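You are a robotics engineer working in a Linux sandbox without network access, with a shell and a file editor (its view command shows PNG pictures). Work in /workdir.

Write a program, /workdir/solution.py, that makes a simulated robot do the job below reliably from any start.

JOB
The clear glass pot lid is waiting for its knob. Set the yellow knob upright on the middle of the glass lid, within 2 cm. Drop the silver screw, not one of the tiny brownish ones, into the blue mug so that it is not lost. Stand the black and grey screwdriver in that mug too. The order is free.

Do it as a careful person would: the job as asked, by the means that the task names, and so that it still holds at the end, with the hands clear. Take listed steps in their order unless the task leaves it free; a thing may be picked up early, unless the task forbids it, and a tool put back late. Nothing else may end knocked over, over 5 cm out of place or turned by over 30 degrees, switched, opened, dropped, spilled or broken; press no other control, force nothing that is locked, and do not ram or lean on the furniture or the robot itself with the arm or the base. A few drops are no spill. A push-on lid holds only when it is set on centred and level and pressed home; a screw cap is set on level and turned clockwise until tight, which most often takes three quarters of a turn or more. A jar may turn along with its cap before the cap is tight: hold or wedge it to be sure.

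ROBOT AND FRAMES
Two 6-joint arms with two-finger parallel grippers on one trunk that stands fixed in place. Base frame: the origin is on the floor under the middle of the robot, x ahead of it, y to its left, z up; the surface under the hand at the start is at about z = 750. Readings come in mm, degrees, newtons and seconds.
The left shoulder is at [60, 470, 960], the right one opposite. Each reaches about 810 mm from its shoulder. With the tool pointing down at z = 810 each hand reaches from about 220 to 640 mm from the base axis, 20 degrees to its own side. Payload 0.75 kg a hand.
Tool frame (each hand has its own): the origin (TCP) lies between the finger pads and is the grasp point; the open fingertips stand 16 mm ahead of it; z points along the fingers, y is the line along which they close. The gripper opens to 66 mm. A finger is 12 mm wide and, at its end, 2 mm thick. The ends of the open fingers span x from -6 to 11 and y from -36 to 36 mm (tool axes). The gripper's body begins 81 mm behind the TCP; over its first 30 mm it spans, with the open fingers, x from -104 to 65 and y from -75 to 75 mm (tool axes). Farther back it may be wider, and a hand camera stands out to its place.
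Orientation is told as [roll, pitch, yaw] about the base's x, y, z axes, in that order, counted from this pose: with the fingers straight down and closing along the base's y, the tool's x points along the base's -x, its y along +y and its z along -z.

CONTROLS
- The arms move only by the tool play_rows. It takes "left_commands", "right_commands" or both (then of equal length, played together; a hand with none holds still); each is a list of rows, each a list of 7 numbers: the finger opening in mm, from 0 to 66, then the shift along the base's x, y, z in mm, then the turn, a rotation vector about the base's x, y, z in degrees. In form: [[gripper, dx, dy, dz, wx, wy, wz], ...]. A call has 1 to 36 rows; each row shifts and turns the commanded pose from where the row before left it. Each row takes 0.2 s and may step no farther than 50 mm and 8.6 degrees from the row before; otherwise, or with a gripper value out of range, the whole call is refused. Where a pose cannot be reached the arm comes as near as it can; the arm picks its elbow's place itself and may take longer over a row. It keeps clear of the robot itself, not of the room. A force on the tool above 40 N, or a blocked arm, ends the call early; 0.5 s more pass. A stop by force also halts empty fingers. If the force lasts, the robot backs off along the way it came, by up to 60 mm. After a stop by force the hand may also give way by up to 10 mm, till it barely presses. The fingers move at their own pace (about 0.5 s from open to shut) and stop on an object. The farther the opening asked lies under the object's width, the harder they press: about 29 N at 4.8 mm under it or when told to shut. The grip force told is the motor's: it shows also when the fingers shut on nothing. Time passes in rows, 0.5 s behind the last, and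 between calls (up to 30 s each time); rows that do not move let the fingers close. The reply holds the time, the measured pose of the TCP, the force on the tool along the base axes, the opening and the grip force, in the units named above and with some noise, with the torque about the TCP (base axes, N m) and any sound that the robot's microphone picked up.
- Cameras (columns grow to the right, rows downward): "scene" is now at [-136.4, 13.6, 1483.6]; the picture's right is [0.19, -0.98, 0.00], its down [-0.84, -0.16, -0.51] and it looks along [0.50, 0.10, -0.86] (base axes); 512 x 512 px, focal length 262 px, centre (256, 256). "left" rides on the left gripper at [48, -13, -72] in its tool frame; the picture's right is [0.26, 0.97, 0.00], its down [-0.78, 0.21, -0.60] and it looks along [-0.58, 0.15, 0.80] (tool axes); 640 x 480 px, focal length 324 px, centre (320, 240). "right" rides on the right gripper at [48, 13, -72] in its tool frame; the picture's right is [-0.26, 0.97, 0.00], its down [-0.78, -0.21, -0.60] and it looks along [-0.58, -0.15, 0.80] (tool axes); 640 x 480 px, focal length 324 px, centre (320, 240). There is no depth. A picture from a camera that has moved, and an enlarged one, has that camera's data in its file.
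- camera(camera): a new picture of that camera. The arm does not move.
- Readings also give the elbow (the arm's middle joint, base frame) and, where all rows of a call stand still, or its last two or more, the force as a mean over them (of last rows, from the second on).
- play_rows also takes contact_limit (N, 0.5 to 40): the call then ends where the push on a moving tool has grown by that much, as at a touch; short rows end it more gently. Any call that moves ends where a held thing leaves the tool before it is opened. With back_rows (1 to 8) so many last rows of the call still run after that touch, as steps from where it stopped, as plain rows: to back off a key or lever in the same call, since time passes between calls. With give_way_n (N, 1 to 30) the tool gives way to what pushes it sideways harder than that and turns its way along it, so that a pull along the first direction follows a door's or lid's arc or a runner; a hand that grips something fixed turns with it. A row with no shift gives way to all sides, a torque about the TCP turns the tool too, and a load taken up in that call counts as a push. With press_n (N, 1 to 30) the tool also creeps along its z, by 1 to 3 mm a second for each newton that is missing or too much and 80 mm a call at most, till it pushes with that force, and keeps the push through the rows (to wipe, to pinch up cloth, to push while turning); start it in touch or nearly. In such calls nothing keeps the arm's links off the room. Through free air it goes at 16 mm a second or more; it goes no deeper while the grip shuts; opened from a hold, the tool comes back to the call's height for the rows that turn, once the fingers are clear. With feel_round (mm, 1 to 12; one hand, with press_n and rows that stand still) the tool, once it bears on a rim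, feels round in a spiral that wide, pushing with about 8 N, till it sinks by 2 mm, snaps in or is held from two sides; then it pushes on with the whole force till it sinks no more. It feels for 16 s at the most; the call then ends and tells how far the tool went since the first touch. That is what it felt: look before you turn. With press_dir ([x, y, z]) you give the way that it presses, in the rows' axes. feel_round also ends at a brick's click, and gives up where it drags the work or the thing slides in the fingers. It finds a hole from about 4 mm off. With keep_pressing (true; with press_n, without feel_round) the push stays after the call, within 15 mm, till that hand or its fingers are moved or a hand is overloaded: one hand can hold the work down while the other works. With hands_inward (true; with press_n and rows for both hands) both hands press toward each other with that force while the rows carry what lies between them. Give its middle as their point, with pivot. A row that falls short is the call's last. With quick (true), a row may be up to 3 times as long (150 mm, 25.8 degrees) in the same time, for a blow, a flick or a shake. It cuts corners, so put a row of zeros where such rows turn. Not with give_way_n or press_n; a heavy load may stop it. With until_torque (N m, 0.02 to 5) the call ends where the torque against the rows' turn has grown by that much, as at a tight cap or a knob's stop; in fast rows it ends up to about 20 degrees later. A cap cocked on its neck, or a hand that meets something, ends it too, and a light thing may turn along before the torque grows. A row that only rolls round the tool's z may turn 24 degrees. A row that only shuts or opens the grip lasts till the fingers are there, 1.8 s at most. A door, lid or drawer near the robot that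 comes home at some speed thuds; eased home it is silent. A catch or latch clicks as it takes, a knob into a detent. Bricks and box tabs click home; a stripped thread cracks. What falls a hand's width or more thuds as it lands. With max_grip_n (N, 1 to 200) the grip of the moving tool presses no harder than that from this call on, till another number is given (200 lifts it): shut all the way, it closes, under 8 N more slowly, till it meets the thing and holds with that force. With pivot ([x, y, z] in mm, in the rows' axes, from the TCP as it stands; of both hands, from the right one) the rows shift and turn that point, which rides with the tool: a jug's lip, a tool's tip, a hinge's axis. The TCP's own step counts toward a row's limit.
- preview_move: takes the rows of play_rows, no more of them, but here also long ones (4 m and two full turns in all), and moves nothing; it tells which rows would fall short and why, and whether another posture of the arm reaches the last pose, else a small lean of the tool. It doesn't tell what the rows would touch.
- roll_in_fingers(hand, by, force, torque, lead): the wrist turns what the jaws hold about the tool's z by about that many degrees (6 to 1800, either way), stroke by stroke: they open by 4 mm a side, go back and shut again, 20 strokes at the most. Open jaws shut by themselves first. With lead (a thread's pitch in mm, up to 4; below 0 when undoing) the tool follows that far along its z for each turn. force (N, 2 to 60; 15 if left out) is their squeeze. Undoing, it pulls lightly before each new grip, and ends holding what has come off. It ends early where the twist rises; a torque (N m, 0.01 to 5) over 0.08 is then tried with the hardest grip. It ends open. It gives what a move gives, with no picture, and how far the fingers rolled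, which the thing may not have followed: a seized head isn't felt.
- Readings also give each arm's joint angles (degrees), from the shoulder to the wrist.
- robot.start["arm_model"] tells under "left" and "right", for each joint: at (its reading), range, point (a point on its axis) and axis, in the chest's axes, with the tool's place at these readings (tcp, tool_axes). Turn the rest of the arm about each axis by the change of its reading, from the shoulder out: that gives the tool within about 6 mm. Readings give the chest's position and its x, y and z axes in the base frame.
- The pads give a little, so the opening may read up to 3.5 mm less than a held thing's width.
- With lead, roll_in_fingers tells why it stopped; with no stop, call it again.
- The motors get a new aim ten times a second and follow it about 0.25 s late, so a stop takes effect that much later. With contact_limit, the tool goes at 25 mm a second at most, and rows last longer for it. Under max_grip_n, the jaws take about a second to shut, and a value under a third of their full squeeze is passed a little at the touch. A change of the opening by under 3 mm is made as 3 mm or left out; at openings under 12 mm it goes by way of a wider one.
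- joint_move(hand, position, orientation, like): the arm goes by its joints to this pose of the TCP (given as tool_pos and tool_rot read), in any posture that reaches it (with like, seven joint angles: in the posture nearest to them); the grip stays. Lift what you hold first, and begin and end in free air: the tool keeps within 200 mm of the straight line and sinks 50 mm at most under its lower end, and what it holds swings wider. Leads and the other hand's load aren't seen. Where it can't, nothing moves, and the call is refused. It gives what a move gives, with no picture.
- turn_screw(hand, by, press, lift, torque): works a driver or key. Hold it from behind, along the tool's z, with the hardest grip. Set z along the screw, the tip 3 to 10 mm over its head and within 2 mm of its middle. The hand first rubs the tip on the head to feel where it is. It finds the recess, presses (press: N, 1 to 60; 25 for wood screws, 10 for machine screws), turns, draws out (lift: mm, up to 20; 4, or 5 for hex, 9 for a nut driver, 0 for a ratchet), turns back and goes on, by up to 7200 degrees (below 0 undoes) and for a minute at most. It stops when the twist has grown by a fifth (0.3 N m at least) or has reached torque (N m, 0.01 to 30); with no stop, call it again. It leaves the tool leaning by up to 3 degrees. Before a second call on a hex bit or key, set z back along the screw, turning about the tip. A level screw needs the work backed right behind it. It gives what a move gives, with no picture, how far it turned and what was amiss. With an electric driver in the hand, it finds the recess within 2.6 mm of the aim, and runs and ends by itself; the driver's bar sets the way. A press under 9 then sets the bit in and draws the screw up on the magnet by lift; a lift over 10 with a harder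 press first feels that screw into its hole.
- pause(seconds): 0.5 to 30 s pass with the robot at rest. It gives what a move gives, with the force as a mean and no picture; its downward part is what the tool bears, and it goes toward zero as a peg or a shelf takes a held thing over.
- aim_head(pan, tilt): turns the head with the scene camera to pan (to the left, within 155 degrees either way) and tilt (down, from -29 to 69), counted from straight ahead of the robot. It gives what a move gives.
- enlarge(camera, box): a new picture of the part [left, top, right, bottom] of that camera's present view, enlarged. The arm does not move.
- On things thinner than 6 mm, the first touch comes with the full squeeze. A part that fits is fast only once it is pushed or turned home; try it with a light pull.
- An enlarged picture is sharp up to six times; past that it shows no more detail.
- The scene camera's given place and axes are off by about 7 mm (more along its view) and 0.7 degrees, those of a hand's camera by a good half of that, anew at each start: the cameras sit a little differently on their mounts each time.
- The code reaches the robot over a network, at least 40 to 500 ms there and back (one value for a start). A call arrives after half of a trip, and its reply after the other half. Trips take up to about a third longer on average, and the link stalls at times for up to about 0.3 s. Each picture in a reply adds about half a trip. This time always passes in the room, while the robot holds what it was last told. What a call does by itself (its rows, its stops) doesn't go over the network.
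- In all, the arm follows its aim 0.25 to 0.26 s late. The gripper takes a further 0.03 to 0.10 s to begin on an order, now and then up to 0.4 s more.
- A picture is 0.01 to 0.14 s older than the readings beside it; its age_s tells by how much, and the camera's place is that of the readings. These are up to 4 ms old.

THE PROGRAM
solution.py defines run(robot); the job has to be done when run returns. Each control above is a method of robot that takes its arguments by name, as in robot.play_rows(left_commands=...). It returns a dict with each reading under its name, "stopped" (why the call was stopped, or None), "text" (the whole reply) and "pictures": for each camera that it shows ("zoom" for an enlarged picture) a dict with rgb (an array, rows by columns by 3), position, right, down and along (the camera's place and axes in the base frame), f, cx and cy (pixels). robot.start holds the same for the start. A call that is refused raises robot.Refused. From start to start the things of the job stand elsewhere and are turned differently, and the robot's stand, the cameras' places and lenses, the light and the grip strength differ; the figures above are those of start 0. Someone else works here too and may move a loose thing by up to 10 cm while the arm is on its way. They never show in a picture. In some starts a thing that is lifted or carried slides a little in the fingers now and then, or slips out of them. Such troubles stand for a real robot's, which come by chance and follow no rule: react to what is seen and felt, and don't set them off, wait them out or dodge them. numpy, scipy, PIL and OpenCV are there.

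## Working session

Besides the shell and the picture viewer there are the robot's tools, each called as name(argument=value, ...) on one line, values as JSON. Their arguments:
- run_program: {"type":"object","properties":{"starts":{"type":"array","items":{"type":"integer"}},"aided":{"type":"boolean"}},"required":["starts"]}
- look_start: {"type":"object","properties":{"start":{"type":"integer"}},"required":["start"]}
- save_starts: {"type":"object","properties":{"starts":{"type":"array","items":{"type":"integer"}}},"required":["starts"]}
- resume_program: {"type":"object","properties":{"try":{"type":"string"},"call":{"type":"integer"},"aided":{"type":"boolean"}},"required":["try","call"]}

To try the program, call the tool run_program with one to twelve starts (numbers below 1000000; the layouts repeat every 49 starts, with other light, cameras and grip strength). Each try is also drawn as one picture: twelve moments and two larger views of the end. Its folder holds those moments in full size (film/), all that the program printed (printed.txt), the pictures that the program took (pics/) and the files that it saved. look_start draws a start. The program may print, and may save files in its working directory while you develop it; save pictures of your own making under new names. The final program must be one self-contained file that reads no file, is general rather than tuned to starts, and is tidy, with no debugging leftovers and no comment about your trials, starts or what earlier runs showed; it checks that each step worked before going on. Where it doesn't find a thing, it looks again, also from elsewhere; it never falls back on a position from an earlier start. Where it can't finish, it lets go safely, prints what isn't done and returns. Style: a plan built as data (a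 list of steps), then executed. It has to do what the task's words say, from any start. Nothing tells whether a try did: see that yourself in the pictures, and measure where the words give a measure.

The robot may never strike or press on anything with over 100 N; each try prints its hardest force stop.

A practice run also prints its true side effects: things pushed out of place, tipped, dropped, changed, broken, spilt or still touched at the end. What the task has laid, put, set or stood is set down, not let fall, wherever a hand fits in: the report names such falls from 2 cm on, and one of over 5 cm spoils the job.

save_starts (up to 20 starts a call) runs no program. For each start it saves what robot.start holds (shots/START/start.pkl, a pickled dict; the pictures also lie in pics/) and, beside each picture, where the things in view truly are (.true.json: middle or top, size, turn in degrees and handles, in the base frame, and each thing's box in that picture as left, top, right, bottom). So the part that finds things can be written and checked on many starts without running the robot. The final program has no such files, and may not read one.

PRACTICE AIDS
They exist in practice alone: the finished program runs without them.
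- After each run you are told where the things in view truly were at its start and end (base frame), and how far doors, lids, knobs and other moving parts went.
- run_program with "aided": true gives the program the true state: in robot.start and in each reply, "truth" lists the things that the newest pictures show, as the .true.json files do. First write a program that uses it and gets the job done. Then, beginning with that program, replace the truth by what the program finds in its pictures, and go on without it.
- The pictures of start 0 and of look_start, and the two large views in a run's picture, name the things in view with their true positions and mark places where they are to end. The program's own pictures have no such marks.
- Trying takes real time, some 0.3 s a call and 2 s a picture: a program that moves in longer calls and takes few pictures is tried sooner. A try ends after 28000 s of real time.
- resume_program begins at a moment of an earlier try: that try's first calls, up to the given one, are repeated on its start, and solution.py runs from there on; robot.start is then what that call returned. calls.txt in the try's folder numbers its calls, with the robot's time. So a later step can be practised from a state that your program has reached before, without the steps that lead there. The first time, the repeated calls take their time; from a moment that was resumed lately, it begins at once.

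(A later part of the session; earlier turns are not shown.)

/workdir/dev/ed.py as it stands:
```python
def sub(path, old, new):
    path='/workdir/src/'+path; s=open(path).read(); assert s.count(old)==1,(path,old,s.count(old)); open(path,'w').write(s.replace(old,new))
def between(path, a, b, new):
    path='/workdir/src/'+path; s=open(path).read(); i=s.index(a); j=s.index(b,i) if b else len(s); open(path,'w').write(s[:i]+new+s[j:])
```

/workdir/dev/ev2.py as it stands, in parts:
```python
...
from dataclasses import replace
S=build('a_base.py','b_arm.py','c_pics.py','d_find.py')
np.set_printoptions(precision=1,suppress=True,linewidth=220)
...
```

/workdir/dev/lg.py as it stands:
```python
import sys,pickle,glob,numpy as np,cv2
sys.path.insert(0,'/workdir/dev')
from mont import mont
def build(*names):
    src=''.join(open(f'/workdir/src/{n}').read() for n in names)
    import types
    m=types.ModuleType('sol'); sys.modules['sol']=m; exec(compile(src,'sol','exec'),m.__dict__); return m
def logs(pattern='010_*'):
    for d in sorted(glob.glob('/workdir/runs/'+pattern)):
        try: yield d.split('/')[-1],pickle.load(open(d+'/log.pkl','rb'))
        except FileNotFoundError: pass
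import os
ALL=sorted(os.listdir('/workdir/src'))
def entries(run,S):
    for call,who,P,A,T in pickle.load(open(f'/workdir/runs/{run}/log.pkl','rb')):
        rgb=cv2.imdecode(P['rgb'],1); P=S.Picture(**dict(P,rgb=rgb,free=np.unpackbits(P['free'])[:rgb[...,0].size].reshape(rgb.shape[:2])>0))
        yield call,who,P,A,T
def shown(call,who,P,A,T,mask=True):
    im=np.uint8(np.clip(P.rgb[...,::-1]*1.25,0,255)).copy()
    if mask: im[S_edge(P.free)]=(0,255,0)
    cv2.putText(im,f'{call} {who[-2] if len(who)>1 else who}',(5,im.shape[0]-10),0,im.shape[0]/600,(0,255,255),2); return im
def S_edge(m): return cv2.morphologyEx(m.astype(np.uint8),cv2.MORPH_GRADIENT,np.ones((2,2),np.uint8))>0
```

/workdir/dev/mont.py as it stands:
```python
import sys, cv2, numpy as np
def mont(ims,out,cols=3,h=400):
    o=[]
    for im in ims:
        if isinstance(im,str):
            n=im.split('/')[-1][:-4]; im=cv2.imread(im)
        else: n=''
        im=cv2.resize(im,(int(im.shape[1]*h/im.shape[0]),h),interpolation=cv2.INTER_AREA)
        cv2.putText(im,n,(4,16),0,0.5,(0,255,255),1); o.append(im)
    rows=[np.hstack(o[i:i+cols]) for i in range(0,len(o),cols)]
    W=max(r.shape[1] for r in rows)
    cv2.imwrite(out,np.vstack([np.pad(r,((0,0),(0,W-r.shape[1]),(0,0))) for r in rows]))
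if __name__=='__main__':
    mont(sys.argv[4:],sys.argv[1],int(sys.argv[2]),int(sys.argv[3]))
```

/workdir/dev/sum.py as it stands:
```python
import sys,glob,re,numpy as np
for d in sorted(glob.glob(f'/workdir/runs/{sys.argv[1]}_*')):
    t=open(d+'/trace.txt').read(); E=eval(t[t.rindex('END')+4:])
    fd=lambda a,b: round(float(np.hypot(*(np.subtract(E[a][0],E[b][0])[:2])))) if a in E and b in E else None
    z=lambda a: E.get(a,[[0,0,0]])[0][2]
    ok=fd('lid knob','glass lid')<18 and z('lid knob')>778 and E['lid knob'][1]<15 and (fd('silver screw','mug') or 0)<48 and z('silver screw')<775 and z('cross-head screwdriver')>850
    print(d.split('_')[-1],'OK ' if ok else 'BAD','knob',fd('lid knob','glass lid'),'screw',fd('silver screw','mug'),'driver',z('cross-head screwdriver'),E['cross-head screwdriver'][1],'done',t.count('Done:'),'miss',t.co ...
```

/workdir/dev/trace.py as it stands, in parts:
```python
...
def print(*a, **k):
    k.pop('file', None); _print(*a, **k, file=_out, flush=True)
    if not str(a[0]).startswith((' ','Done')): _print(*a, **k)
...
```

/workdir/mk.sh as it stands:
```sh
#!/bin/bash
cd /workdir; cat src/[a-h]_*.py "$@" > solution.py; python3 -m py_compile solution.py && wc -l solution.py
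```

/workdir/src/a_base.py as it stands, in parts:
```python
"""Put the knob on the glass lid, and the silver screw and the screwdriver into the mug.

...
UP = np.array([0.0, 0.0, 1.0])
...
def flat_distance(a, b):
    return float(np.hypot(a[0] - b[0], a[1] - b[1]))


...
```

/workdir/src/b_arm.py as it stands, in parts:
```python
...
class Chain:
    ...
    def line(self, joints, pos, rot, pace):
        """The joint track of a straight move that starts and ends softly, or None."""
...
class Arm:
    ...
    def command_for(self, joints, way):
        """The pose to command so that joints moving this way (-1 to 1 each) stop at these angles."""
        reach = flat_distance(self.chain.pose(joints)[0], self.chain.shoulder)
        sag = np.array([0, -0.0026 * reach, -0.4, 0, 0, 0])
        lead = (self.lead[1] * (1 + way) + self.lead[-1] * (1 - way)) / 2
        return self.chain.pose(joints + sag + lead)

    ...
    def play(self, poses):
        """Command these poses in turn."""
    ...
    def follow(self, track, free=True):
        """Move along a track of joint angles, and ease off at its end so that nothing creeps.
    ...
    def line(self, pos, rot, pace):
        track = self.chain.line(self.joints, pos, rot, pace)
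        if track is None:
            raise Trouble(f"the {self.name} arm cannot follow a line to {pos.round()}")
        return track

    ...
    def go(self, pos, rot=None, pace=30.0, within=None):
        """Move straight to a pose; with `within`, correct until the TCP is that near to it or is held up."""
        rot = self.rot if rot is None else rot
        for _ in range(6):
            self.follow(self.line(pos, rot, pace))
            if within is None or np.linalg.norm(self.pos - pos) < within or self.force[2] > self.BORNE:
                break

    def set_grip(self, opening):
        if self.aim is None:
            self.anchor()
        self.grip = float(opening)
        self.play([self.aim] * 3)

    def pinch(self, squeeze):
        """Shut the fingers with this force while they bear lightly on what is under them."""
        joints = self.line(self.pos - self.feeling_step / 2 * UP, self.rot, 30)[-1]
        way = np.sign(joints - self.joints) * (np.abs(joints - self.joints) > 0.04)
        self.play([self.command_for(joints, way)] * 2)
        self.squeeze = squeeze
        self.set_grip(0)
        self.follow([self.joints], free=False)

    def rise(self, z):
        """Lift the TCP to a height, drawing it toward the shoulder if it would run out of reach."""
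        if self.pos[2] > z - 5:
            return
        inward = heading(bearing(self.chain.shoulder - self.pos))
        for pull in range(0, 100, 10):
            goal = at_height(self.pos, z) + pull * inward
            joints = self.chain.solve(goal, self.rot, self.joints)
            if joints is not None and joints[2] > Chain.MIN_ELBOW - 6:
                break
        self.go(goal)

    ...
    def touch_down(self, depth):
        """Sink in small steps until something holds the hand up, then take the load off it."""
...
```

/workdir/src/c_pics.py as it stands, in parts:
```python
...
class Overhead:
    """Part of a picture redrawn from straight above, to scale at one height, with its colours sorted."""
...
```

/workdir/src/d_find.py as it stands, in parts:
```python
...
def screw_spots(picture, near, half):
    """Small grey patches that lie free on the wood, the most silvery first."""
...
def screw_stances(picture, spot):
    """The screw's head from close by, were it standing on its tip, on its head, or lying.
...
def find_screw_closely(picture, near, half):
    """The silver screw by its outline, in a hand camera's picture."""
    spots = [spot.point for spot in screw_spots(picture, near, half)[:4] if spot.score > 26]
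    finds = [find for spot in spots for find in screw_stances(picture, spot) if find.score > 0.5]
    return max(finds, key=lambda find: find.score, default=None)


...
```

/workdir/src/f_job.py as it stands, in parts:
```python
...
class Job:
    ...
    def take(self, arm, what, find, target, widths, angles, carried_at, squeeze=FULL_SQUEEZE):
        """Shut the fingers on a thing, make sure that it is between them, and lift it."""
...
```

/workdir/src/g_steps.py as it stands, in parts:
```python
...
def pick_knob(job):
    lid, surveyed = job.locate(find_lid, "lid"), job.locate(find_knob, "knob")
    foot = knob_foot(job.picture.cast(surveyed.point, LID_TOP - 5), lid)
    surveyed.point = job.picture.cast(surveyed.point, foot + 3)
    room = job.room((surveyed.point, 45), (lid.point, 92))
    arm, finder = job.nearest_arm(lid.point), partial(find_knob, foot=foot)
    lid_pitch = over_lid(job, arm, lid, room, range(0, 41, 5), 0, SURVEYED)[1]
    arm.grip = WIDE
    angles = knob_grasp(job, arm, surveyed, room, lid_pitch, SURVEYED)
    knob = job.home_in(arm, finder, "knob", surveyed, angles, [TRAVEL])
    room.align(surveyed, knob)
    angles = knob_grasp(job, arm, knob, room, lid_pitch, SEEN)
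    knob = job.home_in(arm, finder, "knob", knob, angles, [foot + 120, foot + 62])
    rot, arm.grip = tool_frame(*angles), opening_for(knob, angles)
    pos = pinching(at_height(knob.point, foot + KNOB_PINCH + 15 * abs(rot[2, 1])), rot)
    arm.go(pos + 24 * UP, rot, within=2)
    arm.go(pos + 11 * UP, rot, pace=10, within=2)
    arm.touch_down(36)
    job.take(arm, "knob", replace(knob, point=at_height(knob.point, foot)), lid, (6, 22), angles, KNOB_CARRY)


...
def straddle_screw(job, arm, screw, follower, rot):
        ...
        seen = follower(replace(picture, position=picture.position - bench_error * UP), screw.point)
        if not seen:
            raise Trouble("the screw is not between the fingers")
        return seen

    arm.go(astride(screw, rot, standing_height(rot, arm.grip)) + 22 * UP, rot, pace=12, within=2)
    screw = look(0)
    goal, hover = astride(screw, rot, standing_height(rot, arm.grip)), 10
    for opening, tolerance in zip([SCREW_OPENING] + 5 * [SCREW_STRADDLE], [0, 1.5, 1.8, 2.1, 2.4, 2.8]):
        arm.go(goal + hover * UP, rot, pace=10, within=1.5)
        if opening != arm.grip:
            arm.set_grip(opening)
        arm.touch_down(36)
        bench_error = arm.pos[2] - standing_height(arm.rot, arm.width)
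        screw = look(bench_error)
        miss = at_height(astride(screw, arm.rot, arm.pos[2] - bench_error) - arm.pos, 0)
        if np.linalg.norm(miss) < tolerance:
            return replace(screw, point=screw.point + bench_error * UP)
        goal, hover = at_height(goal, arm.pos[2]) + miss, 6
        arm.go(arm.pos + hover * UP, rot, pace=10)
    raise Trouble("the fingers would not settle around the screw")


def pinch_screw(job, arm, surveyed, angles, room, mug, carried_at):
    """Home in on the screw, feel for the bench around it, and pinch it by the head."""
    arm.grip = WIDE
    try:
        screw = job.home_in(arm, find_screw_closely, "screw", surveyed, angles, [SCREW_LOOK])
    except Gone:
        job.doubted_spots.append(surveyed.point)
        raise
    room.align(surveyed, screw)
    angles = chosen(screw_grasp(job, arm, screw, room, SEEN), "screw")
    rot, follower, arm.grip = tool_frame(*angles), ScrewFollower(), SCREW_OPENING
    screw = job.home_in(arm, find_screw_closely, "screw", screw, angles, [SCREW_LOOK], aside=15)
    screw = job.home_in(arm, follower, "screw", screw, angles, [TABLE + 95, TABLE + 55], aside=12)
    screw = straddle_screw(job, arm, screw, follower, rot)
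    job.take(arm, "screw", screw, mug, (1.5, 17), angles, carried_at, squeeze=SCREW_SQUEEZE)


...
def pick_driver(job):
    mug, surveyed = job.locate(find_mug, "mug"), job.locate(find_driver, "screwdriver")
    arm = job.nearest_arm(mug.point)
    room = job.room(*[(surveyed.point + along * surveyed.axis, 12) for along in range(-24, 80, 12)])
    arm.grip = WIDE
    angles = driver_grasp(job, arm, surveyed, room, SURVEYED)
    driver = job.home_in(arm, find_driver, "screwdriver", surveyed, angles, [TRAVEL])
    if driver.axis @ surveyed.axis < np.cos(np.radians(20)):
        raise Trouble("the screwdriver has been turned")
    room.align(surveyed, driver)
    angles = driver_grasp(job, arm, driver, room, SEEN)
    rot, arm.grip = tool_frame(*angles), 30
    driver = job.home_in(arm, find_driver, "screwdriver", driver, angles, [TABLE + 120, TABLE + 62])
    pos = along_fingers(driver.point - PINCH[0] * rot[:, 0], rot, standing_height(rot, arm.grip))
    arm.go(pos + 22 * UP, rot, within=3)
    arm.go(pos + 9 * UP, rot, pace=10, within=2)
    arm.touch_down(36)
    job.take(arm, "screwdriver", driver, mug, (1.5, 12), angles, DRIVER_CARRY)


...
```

View /workdir/view/a.png

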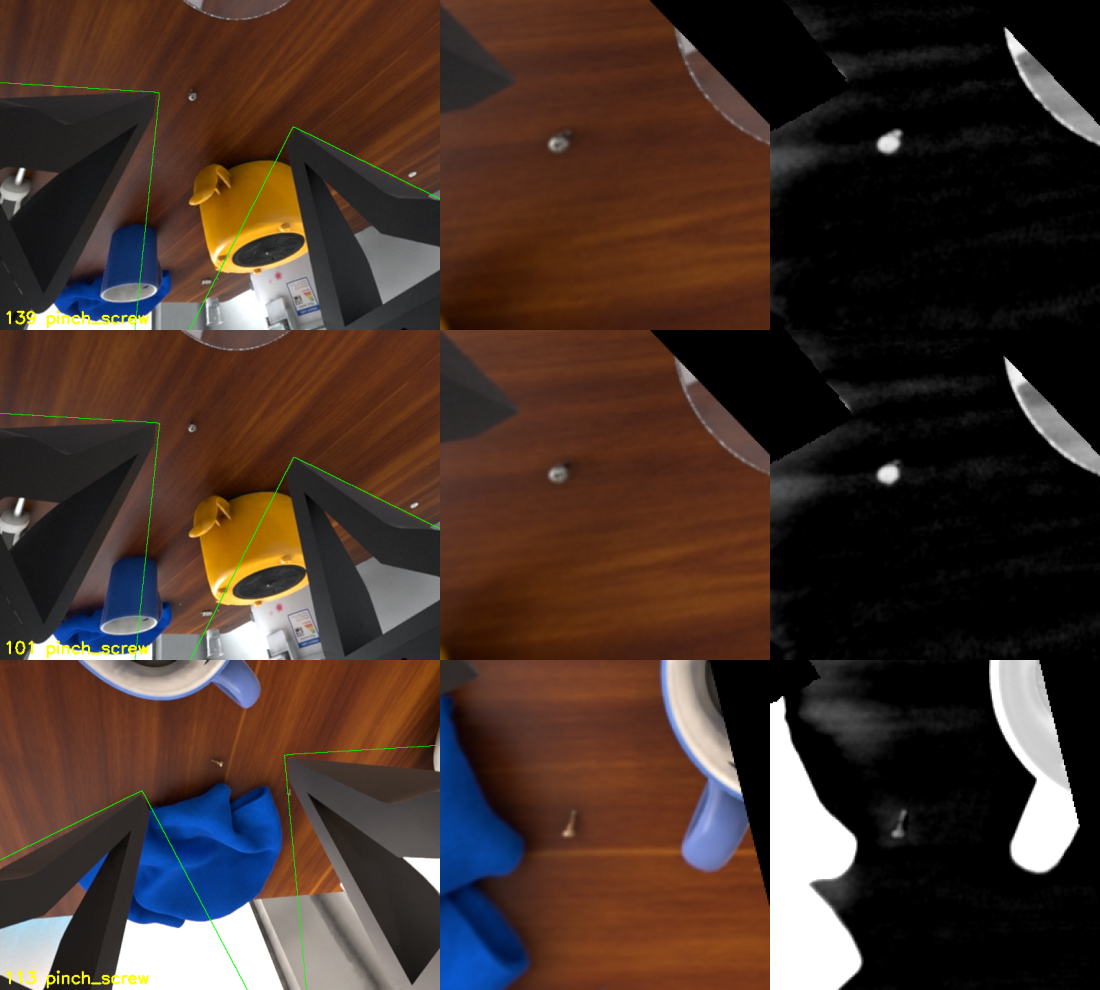

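```bash
cd /workdir && cat > /tmp/t6.py <<'E'
import sys; sys.path.insert(0,'/workdir/dev')
from lg import *
from multiprocessing import Pool
S=build(*ALL)
np.set_printoptions(precision=0,suppress=True)
def one(run):
    out=[]
    for call,who,P,A,T in entries(run,S):
        if not A or A[1][2]<860 or A[1][2]>930 or 'silver screw' not in T: continue
        t=np.array(T['silver screw']['centre'])
        for s in S.screw_spots(P,A[1]+np.array([40,0,0]),200)[:4]:
            if s.score<20: continue
            sc=max(f.score for f in S.screw_stances(P,s.point))
            true=S.flat_distance(s.point,t)<35 and t[2]<760
            v=S.Overhead(P,s.point,14,0.25)
            out.append((true,run,call,s.point,s.score,sc,np.linalg.norm(s.point-P.position),np.uint8(np.clip(v.rgb[...,::-1]*1.3,0,255))))
    return out
runs=[r for r in sorted(os.listdir('/workdir/runs')) if r[:3] in sys.argv[1:] and os.path.exists(f'/workdir/runs/{r}/log.pkl')]
cv2.setNumThreads(1)
with Pool(os.cpu_count()) as p: R=sum(p.map(one,runs),[])
tr=np.array([r[4:7] for r in R if r[0] and r[6]<300]); print(len(tr),'true amount/score pct',np.percentile(tr[:,0],[0,3,10,50]),np.percentile(tr[:,1]*100,[0,3,10,50]))
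F=sorted([r for r in R if not r[0] and r[4]>26],key=lambda r:-r[5]); print(len(F))
ims=[]
for r in F[:36]:
    im=cv2.resize(r[7],(180,180)); 
    for i,t in enumerate((f'{r[1][1:3]}/{r[1][9:]}:{r[2]}',f'{r[3][:2]} d{r[6]:.0f}',f'a{r[4]:.0f} s{r[5]:.2f}')): cv2.putText(im,t,(2,[14,30,172][i]),0,0.5,(0,255,255),1)
    ims.append(im)
mont(ims,'/workdir/view/a.png',9,170)
E
nproc; time python3 /tmp/t6.py 018 021 022 023
```

```text
2
87 true amount/score pct [33. 37. 42. 49.] [48. 53. 61. 81.]
10
real	0m25.175s
user	0m44.137s
sys	0m2.422s
```

View /workdir/view/a.png

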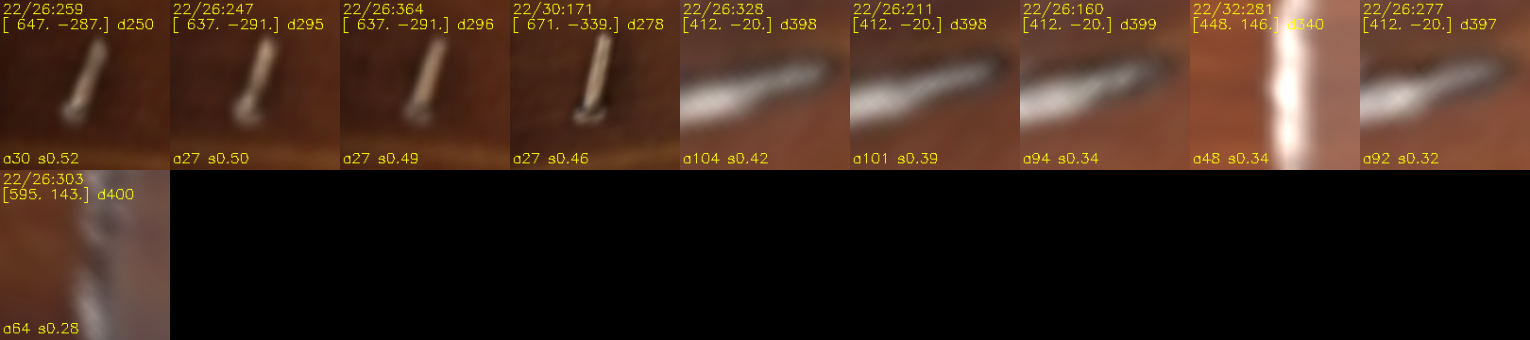

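```bash
cd /workdir && python3 - <<'E'
import sys; sys.path.insert(0,'dev')
from ed import *
between('d_find.py','    spots = [spot.point for spot in screw_spots(picture, near, half)[:4]','    return max(finds, key=lambda find: find.score, default=None)','''    finds = [find for spot in screw_spots(picture, near, half)[:4] for find in screw_stances(picture, spot.point)
             if find.score > max(0.44, 19 / spot.score)]
''')
between('b_arm.py','    def pinch(self','    def rise','''    def bear_down(self):
        """Press lightly on what is under the fingers, so that they stay on it as they shut."""
        joints = self.line(self.pos - self.feeling_step / 2 * UP, self.rot, 30)[-1]
        way = np.sign(joints - self.joints) * (np.abs(joints - self.joints) > 0.04)
        self.play([self.command_for(joints, way)] * 2)

    def pinch(self, squeeze):
        self.squeeze = squeeze
        self.set_grip(0)
        self.follow([self.joints], free=False)

''')
sub('g_steps.py','''    arm.touch_down(36)
    job.take(arm, "knob",''','''    arm.touch_down(36)
    arm.go(arm.pos + 2.5 * UP, rot)
    job.take(arm, "knob",''')
sub('g_steps.py','''    job.take(arm, "screw",''','''    arm.bear_down()
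    job.take(arm, "screw",''')
sub('g_steps.py','''    job.take(arm, "screwdriver",''','''    arm.bear_down()
    job.take(arm, "screwdriver",''')
sub('g_steps.py','[0, 1.5, 1.8, 2.1, 2.4, 2.8]','[0, 1.8, 2.0, 2.3, 2.6, 3.0]')
sub('g_steps.py','arm.pos[2]) + miss, 6','arm.pos[2]) + 0.8 * miss, 6')
E
./mk.sh dev/trace.py
```

```text
1439 solution.py
```

run_program(starts=[2,3,4,7,11,12,16,18], aided=true)

```text
start 2: the program ran to its end; ended at 786 s after 490 calls; force stops 0; side effects: none; picture: runs/024_start2/film.png
truly, at the start (base frame, mm): lid knob middle [332.0, 211.0, 762.0], turned 159.0 degrees; glass lid middle [587.0, 182.0, 761.0], turned -1.0 degrees; silver screw middle [318.0, 146.0, 757.0], turned 147.0 degrees; mug middle [439.0, -190.0, 797.0], turned 60.0 degrees; cross-head screwdriver middle [350.0, -102.0, 762.0], turned 0.0 degrees; round base cover middle [641.0, -8.0, 848.0], turned -90.0 degrees; black screw middle [641.0, -8.0, 844.0], turned -90.0 degrees; electric pot middle [610.0, -9.0, 802.0], turned -90.0 degrees; pot switch middle [670.0, 73.0, 826.0], turned to -12.0 degrees (shut -12.0, open 12.0)
truly, at the end (base frame, mm): lid knob middle [585.0, 170.0, 783.0], turned 156.0 degrees; glass lid middle [587.0, 182.0, 761.0], turned -1.0 degrees; silver screw middle [449.0, -194.0, 760.0], turned -138.0 degrees; mug middle [439.0, -191.0, 797.0], turned 61.0 degrees; cross-head screwdriver middle [422.0, -210.0, 869.0], turned -15.0 degrees; power bank middle [516.0, 580.0, 762.0], turned -85.0 degrees; microfibre cloth middle [596.0, -430.0, 772.0], its own corners [[626.0, -342.0, 753.0], [708.0, -510.0, 757.0], [566.0, -510.0, 759.0], [538.0, -350.0, 753.0]], 38% lying open; click pen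 middle [622.0, 480.0, 758.0], turned -104.0 degrees
truly, parts that move: pot switch turns from -12 (shut) to 12 (open) degrees: -12 at the start, -12 to -12 on the way, -12 at the end; power bank button slides from 0 (shut) to 1 (open) mm: -0 at the start, -0 to -0 on the way, -0 at the end; pen button slides from 0 (shut) to 5 (open) mm: -0 at the start, -0 to -0 on the way, -0 at the end; cook lever slides from 0 (shut) to 12 (open) mm: -0 at the start, -0 to -0 on the way, -0 at the end; lid latch turns from 0 (shut) to 60 (open) degrees: -0 at the start, -0 to -0 on the way, -0 at the end
Setback: the fingers missed the knob.
Setback: the fingers would not settle around the screw.
Setback: the fingers missed the screw.

start 3: the program ran to its end; ended at 386 s after 271 calls; force stops 0; side effects: none; picture: runs/024_start3/film.png
truly, at the start (base frame, mm): lid knob middle [421.0, 326.0, 762.0], turned -41.0 degrees; glass lid middle [634.0, 225.0, 761.0], turned 131.0 degrees; silver screw middle [418.0, 159.0, 757.0], turned -1.0 degrees; mug middle [575.0, -176.0, 797.0], turned 173.0 degrees; cross-head screwdriver middle [400.0, -102.0, 762.0], turned 0.0 degrees; round base cover middle [691.0, -8.0, 848.0], turned -90.0 degrees; electric pot middle [660.0, -9.0, 802.0], turned -90.0 degrees
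truly, at the end (base frame, mm): lid knob middle [641.0, 222.0, 783.0], turned -30.0 degrees; glass lid middle [634.0, 225.0, 761.0], turned 131.0 degrees; silver screw middle [593.0, -170.0, 760.0], turned -70.0 degrees; mug middle [575.0, -176.0, 797.0], turned 173.0 degrees; cross-head screwdriver middle [599.0, -182.0, 869.0], turned -15.0 degrees; power bank middle [566.0, 579.0, 762.0], turned -85.0 degrees
truly, parts that move: power bank button slides from 0 (shut) to 1 (open) mm: -0 at the start, -0 to -0 on the way, -0 at the end; pot switch turns from -12 (shut) to 12 (open) degrees: -12 at the start, -12 to -12 on the way, -12 at the end; cook lever slides from 0 (shut) to 12 (open) mm: -0 at the start, -0 to -0 on the way, -0 at the end; lid latch turns from 0 (shut) to 60 (open) degrees: -0 at the start, -0 to -0 on the way, -0 at the end; rice cooker lid turns from 0 (shut) to 93 (open) degrees: -0 at the start, -0 to -0 on the way, -0 at the end

start 4: the program ran to its end; ended at 445 s after 293 calls; force stops 0; side effects: none; picture: runs/024_start4/film.png
truly, at the start (base frame, mm): lid knob middle [292.0, 302.0, 762.0], turned -112.0 degrees; glass lid middle [628.0, 244.0, 761.0], turned 56.0 degrees; silver screw middle [376.0, 186.0, 757.0], turned -12.0 degrees; mug middle [456.0, -180.0, 797.0], turned 103.0 degrees; cross-head screwdriver middle [350.0, -102.0, 762.0], turned 0.0 degrees; round base cover middle [641.0, -8.0, 848.0], turned -90.0 degrees; click pen middle [622.0, 480.0, 758.0], turned -104.0 degrees; electric pot middle [610.0, -9.0, 802.0], turned -90.0 degrees; power bank middle [516.0, 580.0, 762.0], turned -85.0 degrees
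truly, at the end (base frame, mm): lid knob middle [624.0, 245.0, 783.0], turned -17.0 degrees; glass lid middle [628.0, 244.0, 761.0], turned 56.0 degrees; silver screw middle [453.0, -201.0, 761.0], turned 128.0 degrees; mug middle [455.0, -180.0, 797.0], turned 100.0 degrees; cross-head screwdriver middle [479.0, -174.0, 873.0], turned -5.0 degrees; power bank middle [516.0, 580.0, 762.0], turned -85.0 degrees; microfibre cloth middle [596.0, -430.0, 772.0], its own corners [[626.0, -342.0, 753.0], [708.0, -510.0, 757.0], [566.0, -510.0, 759.0], [538.0, -350.0, 753.0]], 38% lying open; click pen middle [622.0, 480.0, 758.0], turned -104.0 degrees
truly, parts that move: power bank button slides from 0 (shut) to 1 (open) mm: -0 at the start, -0 to -0 on the way, -0 at the end; pot switch turns from -12 (shut) to 12 (open) degrees: -12 at the start, -12 to -12 on the way, -12 at the end; cook lever slides from 0 (shut) to 12 (open) mm: -0 at the start, -0 to -0 on the way, -0 at the end
Setback: the screw is not where it was.

start 7: the program ran to its end; ended at 294 s after 230 calls; force stops 0; side effects: none; picture: runs/024_start7/film.png
truly, at the start (base frame, mm): lid knob middle [364.0, 306.0, 762.0], turned -39.0 degrees; glass lid middle [557.0, 274.0, 761.0], turned 158.0 degrees; silver screw middle [428.0, 74.0, 757.0], turned 138.0 degrees; mug middle [460.0, -58.0, 797.0], turned -90.0 degrees; cross-head screwdriver middle [350.0, -52.0, 762.0], turned 0.0 degrees; round base cover middle [641.0, 42.0, 848.0], turned -90.0 degrees; black screw middle [641.0, 42.0, 844.0], turned -90.0 degrees; electric pot middle [610.0, 41.0, 802.0], turned -90.0 degrees; pot switch middle [670.0, 123.0, 826.0], turned to -12.0 degrees (shut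 -12.0, open 12.0)
truly, at the end (base frame, mm): lid knob middle [561.0, 270.0, 783.0], turned -14.0 degrees; glass lid middle [557.0, 274.0, 761.0], turned 158.0 degrees; silver screw middle [474.0, -54.0, 760.0], turned 96.0 degrees; mug middle [460.0, -58.0, 797.0], turned -90.0 degrees; cross-head screwdriver middle [454.0, -41.0, 869.0], turned -6.0 degrees; power bank middle [516.0, 629.0, 762.0], turned -85.0 degrees; microfibre cloth middle [596.0, -380.0, 772.0], its own corners [[626.0, -292.0, 753.0], [708.0, -460.0, 757.0], [566.0, -461.0, 759.0], [538.0, -300.0, 753.0]], 38% lying open; click pen middle [622.0, 530.0, 758.0], turned -104.0 degrees
truly, parts that move: pot switch turns from -12 (shut) to 12 (open) degrees: -12 at the start, -12 to -12 on the way, -12 at the end; power bank button slides from 0 (shut) to 1 (open) mm: -0 at the start, -0 to -0 on the way, -0 at the end; lid latch turns from 0 (shut) to 60 (open) degrees: -0 at the start, -0 to -0 on the way, -0 at the end; cook lever slides from 0 (shut) to 12 (open) mm: -0 at the start, -0 to -0 on the way, -0 at the end
Setback: the knob is not where it was.

start 11: the program ran to its end; ended at 472 s after 305 calls; force stops 0; side effects: none; picture: runs/024_start11/film.png
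truly, at the start (base frame, mm): lid knob middle [300.0, 351.0, 762.0], turned -37.0 degrees; glass lid middle [556.0, 269.0, 761.0], turned -90.0 degrees; silver screw middle [473.0, 151.0, 757.0], turned -169.0 degrees; mug middle [544.0, -213.0, 797.0], turned -75.0 degrees; cross-head screwdriver middle [350.0, -102.0, 762.0], turned 0.0 degrees; round base cover middle [641.0, -8.0, 848.0], turned -90.0 degrees; pot switch middle [670.0, 73.0, 826.0], turned to -12.0 degrees (shut -12.0, open 12.0)
truly, at the end (base frame, mm): lid knob middle [561.0, 267.0, 783.0], turned -16.0 degrees; glass lid middle [556.0, 269.0, 761.0], turned -90.0 degrees; silver screw middle [535.0, -211.0, 760.0], turned 139.0 degrees; mug middle [544.0, -213.0, 797.0], turned -75.0 degrees; cross-head screwdriver middle [541.0, -166.0, 867.0], turned -59.0 degrees; power bank middle [516.0, 579.0, 762.0], turned -85.0 degrees; microfibre cloth middle [596.0, -430.0, 772.0], its own corners [[626.0, -342.0, 753.0], [708.0, -510.0, 757.0], [566.0, -511.0, 759.0], [538.0, -350.0, 753.0]], 38% lying open; click pen middle [622.0, 480.0, 758.0], turned -104.0 degrees
truly, parts that move: pot switch turns from -12 (shut) to 12 (open) degrees: -12 at the start, -12 to -12 on the way, -12 at the end; power bank button slides from 0 (shut) to 1 (open) mm: -0 at the start, -0 to -0 on the way, -0 at the end; pen button slides from 0 (shut) to 5 (open) mm: -0 at the start, -0 to -0 on the way, -0 at the end; cook lever slides from 0 (shut) to 12 (open) mm: -0 at the start, -0 to -0 on the way, -0 at the end; rice cooker lid turns from 0 (shut) to 93 (open) degrees: -0 at the start, -0 to -0 on the way, -0 at the end; lid latch turns from 0 (shut) to 60 (open) degrees: -0 at the start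, -0 to -0 on the way, -0 at the end
Setback: the right arm was stopped: stopped in row 5 (right hand): the held thing left the tool; the commanded pose is now the measured one.
Setback: the load slipped out of the fingers.

start 12: the program ran to its end; ended at 291 s after 235 calls; force stops 0; side effects: none; picture: runs/024_start12/film.png
truly, at the start (base frame, mm): lid knob middle [278.0, 237.0, 762.0], turned -136.0 degrees; glass lid middle [541.0, 224.0, 761.0], turned 85.0 degrees; silver screw middle [404.0, 12.0, 757.0], turned -169.0 degrees; mug middle [469.0, -196.0, 797.0], turned -157.0 degrees; cross-head screwdriver middle [350.0, -102.0, 762.0], turned 0.0 degrees; round base cover middle [641.0, -8.0, 848.0], turned -90.0 degrees; black screw middle [641.0, -8.0, 844.0], turned -90.0 degrees; electric pot middle [610.0, -9.0, 802.0], turned -90.0 degrees
truly, at the end (base frame, mm): lid knob middle [537.0, 226.0, 783.0], turned -33.0 degrees; glass lid middle [541.0, 224.0, 761.0], turned 85.0 degrees; mug middle [468.0, -196.0, 797.0], turned -157.0 degrees; cross-head screwdriver middle [492.0, -159.0, 869.0], turned -45.0 degrees; power bank middle [516.0, 580.0, 762.0], turned -85.0 degrees; microfibre cloth middle [596.0, -430.0, 772.0], its own corners [[626.0, -342.0, 753.0], [708.0, -510.0, 757.0], [566.0, -510.0, 759.0], [538.0, -350.0, 753.0]], 38% lying open; click pen middle [622.0, 480.0, 758.0], turned -104.0 degrees
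truly, parts that move: power bank button slides from 0 (shut) to 1 (open) mm: -0 at the start, -0 to -0 on the way, -0 at the end; cook lever slides from 0 (shut) to 12 (open) mm: -0 at the start, -0 to -0 on the way, -0 at the end; lid latch turns from 0 (shut) to 60 (open) degrees: -0 at the start, -0 to -0 on the way, -0 at the end
Setback: the knob is not where it was.

start 16: the program ran to its end; ended at 408 s after 275 calls; force stops 0; side effects: none; picture: runs/024_start16/film.png
truly, at the start (base frame, mm): lid knob middle [289.0, 471.0, 762.0], turned 10.0 degrees; glass lid middle [428.0, 295.0, 761.0], turned -16.0 degrees; silver screw middle [378.0, 171.0, 757.0], turned -168.0 degrees; mug middle [479.0, -122.0, 797.0], turned 151.0 degrees; cross-head screwdriver middle [350.0, -52.0, 762.0], turned 0.0 degrees; round base cover middle [641.0, 42.0, 848.0], turned -90.0 degrees; electric pot middle [610.0, 41.0, 802.0], turned -90.0 degrees
truly, at the end (base frame, mm): lid knob middle [431.0, 292.0, 783.0], turned -32.0 degrees; glass lid middle [428.0, 295.0, 761.0], turned -16.0 degrees; silver screw middle [484.0, -119.0, 760.0], turned -48.0 degrees; mug middle [482.0, -125.0, 797.0], turned 155.0 degrees; cross-head screwdriver middle [470.0, -123.0, 862.0], turned -9.0 degrees; power bank middle [516.0, 629.0, 762.0], turned -85.0 degrees; microfibre cloth middle [596.0, -380.0, 772.0], its own corners [[626.0, -292.0, 753.0], [708.0, -460.0, 757.0], [566.0, -461.0, 759.0], [538.0, -300.0, 753.0]], 38% lying open; click pen middle [622.0, 530.0, 758.0], turned -104.0 degrees
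truly, parts that move: power bank button slides from 0 (shut) to 1 (open) mm: -0 at the start, -0 to -0 on the way, -0 at the end; pen button slides from 0 (shut) to 5 (open) mm: -0 at the start, -0 to -0 on the way, -0 at the end; pot switch turns from -12 (shut) to 12 (open) degrees: -12 at the start, -12 to -12 on the way, -12 at the end; lid latch turns from 0 (shut) to 60 (open) degrees: -0 at the start, -0 to -0 on the way, -0 at the end; cook lever slides from 0 (shut) to 12 (open) mm: -0 at the start, -0 to -0 on the way, -0 at the end; rice cooker lid turns from 0 (shut) to 93 (open) degrees: -0 at the start, -0 to -0 on the way, -0 at the end

start 18: the program ran to its end; ended at 407 s after 313 calls; force stops 0; side effects: none; picture: runs/024_start18/film.png
truly, at the start (base frame, mm): lid knob middle [349.0, 200.0, 762.0], turned 61.0 degrees; glass lid middle [534.0, 212.0, 761.0], turned -98.0 degrees; silver screw middle [425.0, 47.0, 757.0], turned 111.0 degrees; mug middle [426.0, -195.0, 797.0], turned -167.0 degrees; cross-head screwdriver middle [300.0, -102.0, 762.0], turned 0.0 degrees; round base cover middle [591.0, -8.0, 848.0], turned -90.0 degrees; pot switch middle [620.0, 73.0, 826.0], turned to -12.0 degrees (shut -12.0, open 12.0); electric pot middle [560.0, -9.0, 802.0], turned -90.0 degrees
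truly, at the end (base frame, mm): lid knob middle [536.0, 216.0, 783.0], turned 148.0 degrees; glass lid middle [534.0, 212.0, 761.0], turned -98.0 degrees; silver screw middle [464.0, -175.0, 760.0], turned 88.0 degrees; mug middle [426.0, -195.0, 797.0], turned -167.0 degrees; cross-head screwdriver middle [452.0, -163.0, 868.0], turned -2.0 degrees; power bank middle [466.0, 580.0, 762.0], turned -85.0 degrees; microfibre cloth middle [546.0, -430.0, 772.0], its own corners [[576.0, -342.0, 753.0], [658.0, -510.0, 757.0], [516.0, -510.0, 759.0], [488.0, -350.0, 753.0]], 38% lying open; click pen middle [572.0, 480.0, 758.0], turned -104.0 degrees
truly, parts that move: pot switch turns from -12 (shut) to 12 (open) degrees: -12 at the start, -12 to -12 on the way, -12 at the end; power bank button slides from 0 (shut) to 1 (open) mm: -0 at the start, -0 to -0 on the way, -0 at the end; pen button slides from 0 (shut) to 5 (open) mm: -0 at the start, -0 to -0 on the way, -0 at the end; lid latch turns from 0 (shut) to 60 (open) degrees: -0 at the start, -0 to -0 on the way, -0 at the end; cook lever slides from 0 (shut) to 12 (open) mm: -0 at the start, -0 to -0 on the way, -0 at the end; rice cooker lid turns from 0 (shut) to 93 (open) degrees: -0 at the start, -0 to -0 on the way, -0 at the end
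Setback: the knob is not where it was.
```

```bash
cd /workdir && python3 dev/sum.py 024
```

```text
start11 OK  knob 5 screw 9 driver 867.0 160 done 3 miss 1 speck ['0.166', '0.234'] touch [774, 806, 768, 768, 769, 764, 764, 769, 770, 908]
start12 OK  knob 4 screw 20 driver 869.0 162 done 3 miss 1 speck ['0.382'] touch [776, 803, 770, 768, 769, 767, 913]
start16 OK  knob 4 screw 6 driver 862.0 154 done 3 miss 1 speck ['0.269'] touch [773, 798, 767, 768, 767, 768, 770, 771, 769, 918]
start18 OK  knob 4 screw 43 driver 868.0 165 done 3 miss 0 speck ['0.313'] touch [773, 796, 768, 769, 769, 765, 770, 771, 769, 768, 912]
start2 OK  knob 12 screw 10 driver 869.0 180 done 3 miss 1 speck ['0.192'] touch [791, 777, 802, 767, 766, 766, 766, 766, 766, 767, 767, 773, 767, 766, 766, 767, 767, 765, 763, 765, 891]
start3 OK  knob 8 screw 19 driver 869.0 180 done 3 miss 1 speck ['0.359'] touch [775, 802, 766, 766, 766, 764, 765, 766, 906]
start4 OK  knob 4 screw 21 driver 873.0 166 done 3 miss 1 speck ['0.323'] touch [776, 798, 767, 767, 767, 768, 767, 768, 766, 920]
start7 OK  knob 6 screw 15 driver 869.0 180 done 3 miss 0 speck ['0.335'] touch [774, 798, 768, 768, 768, 898]
```

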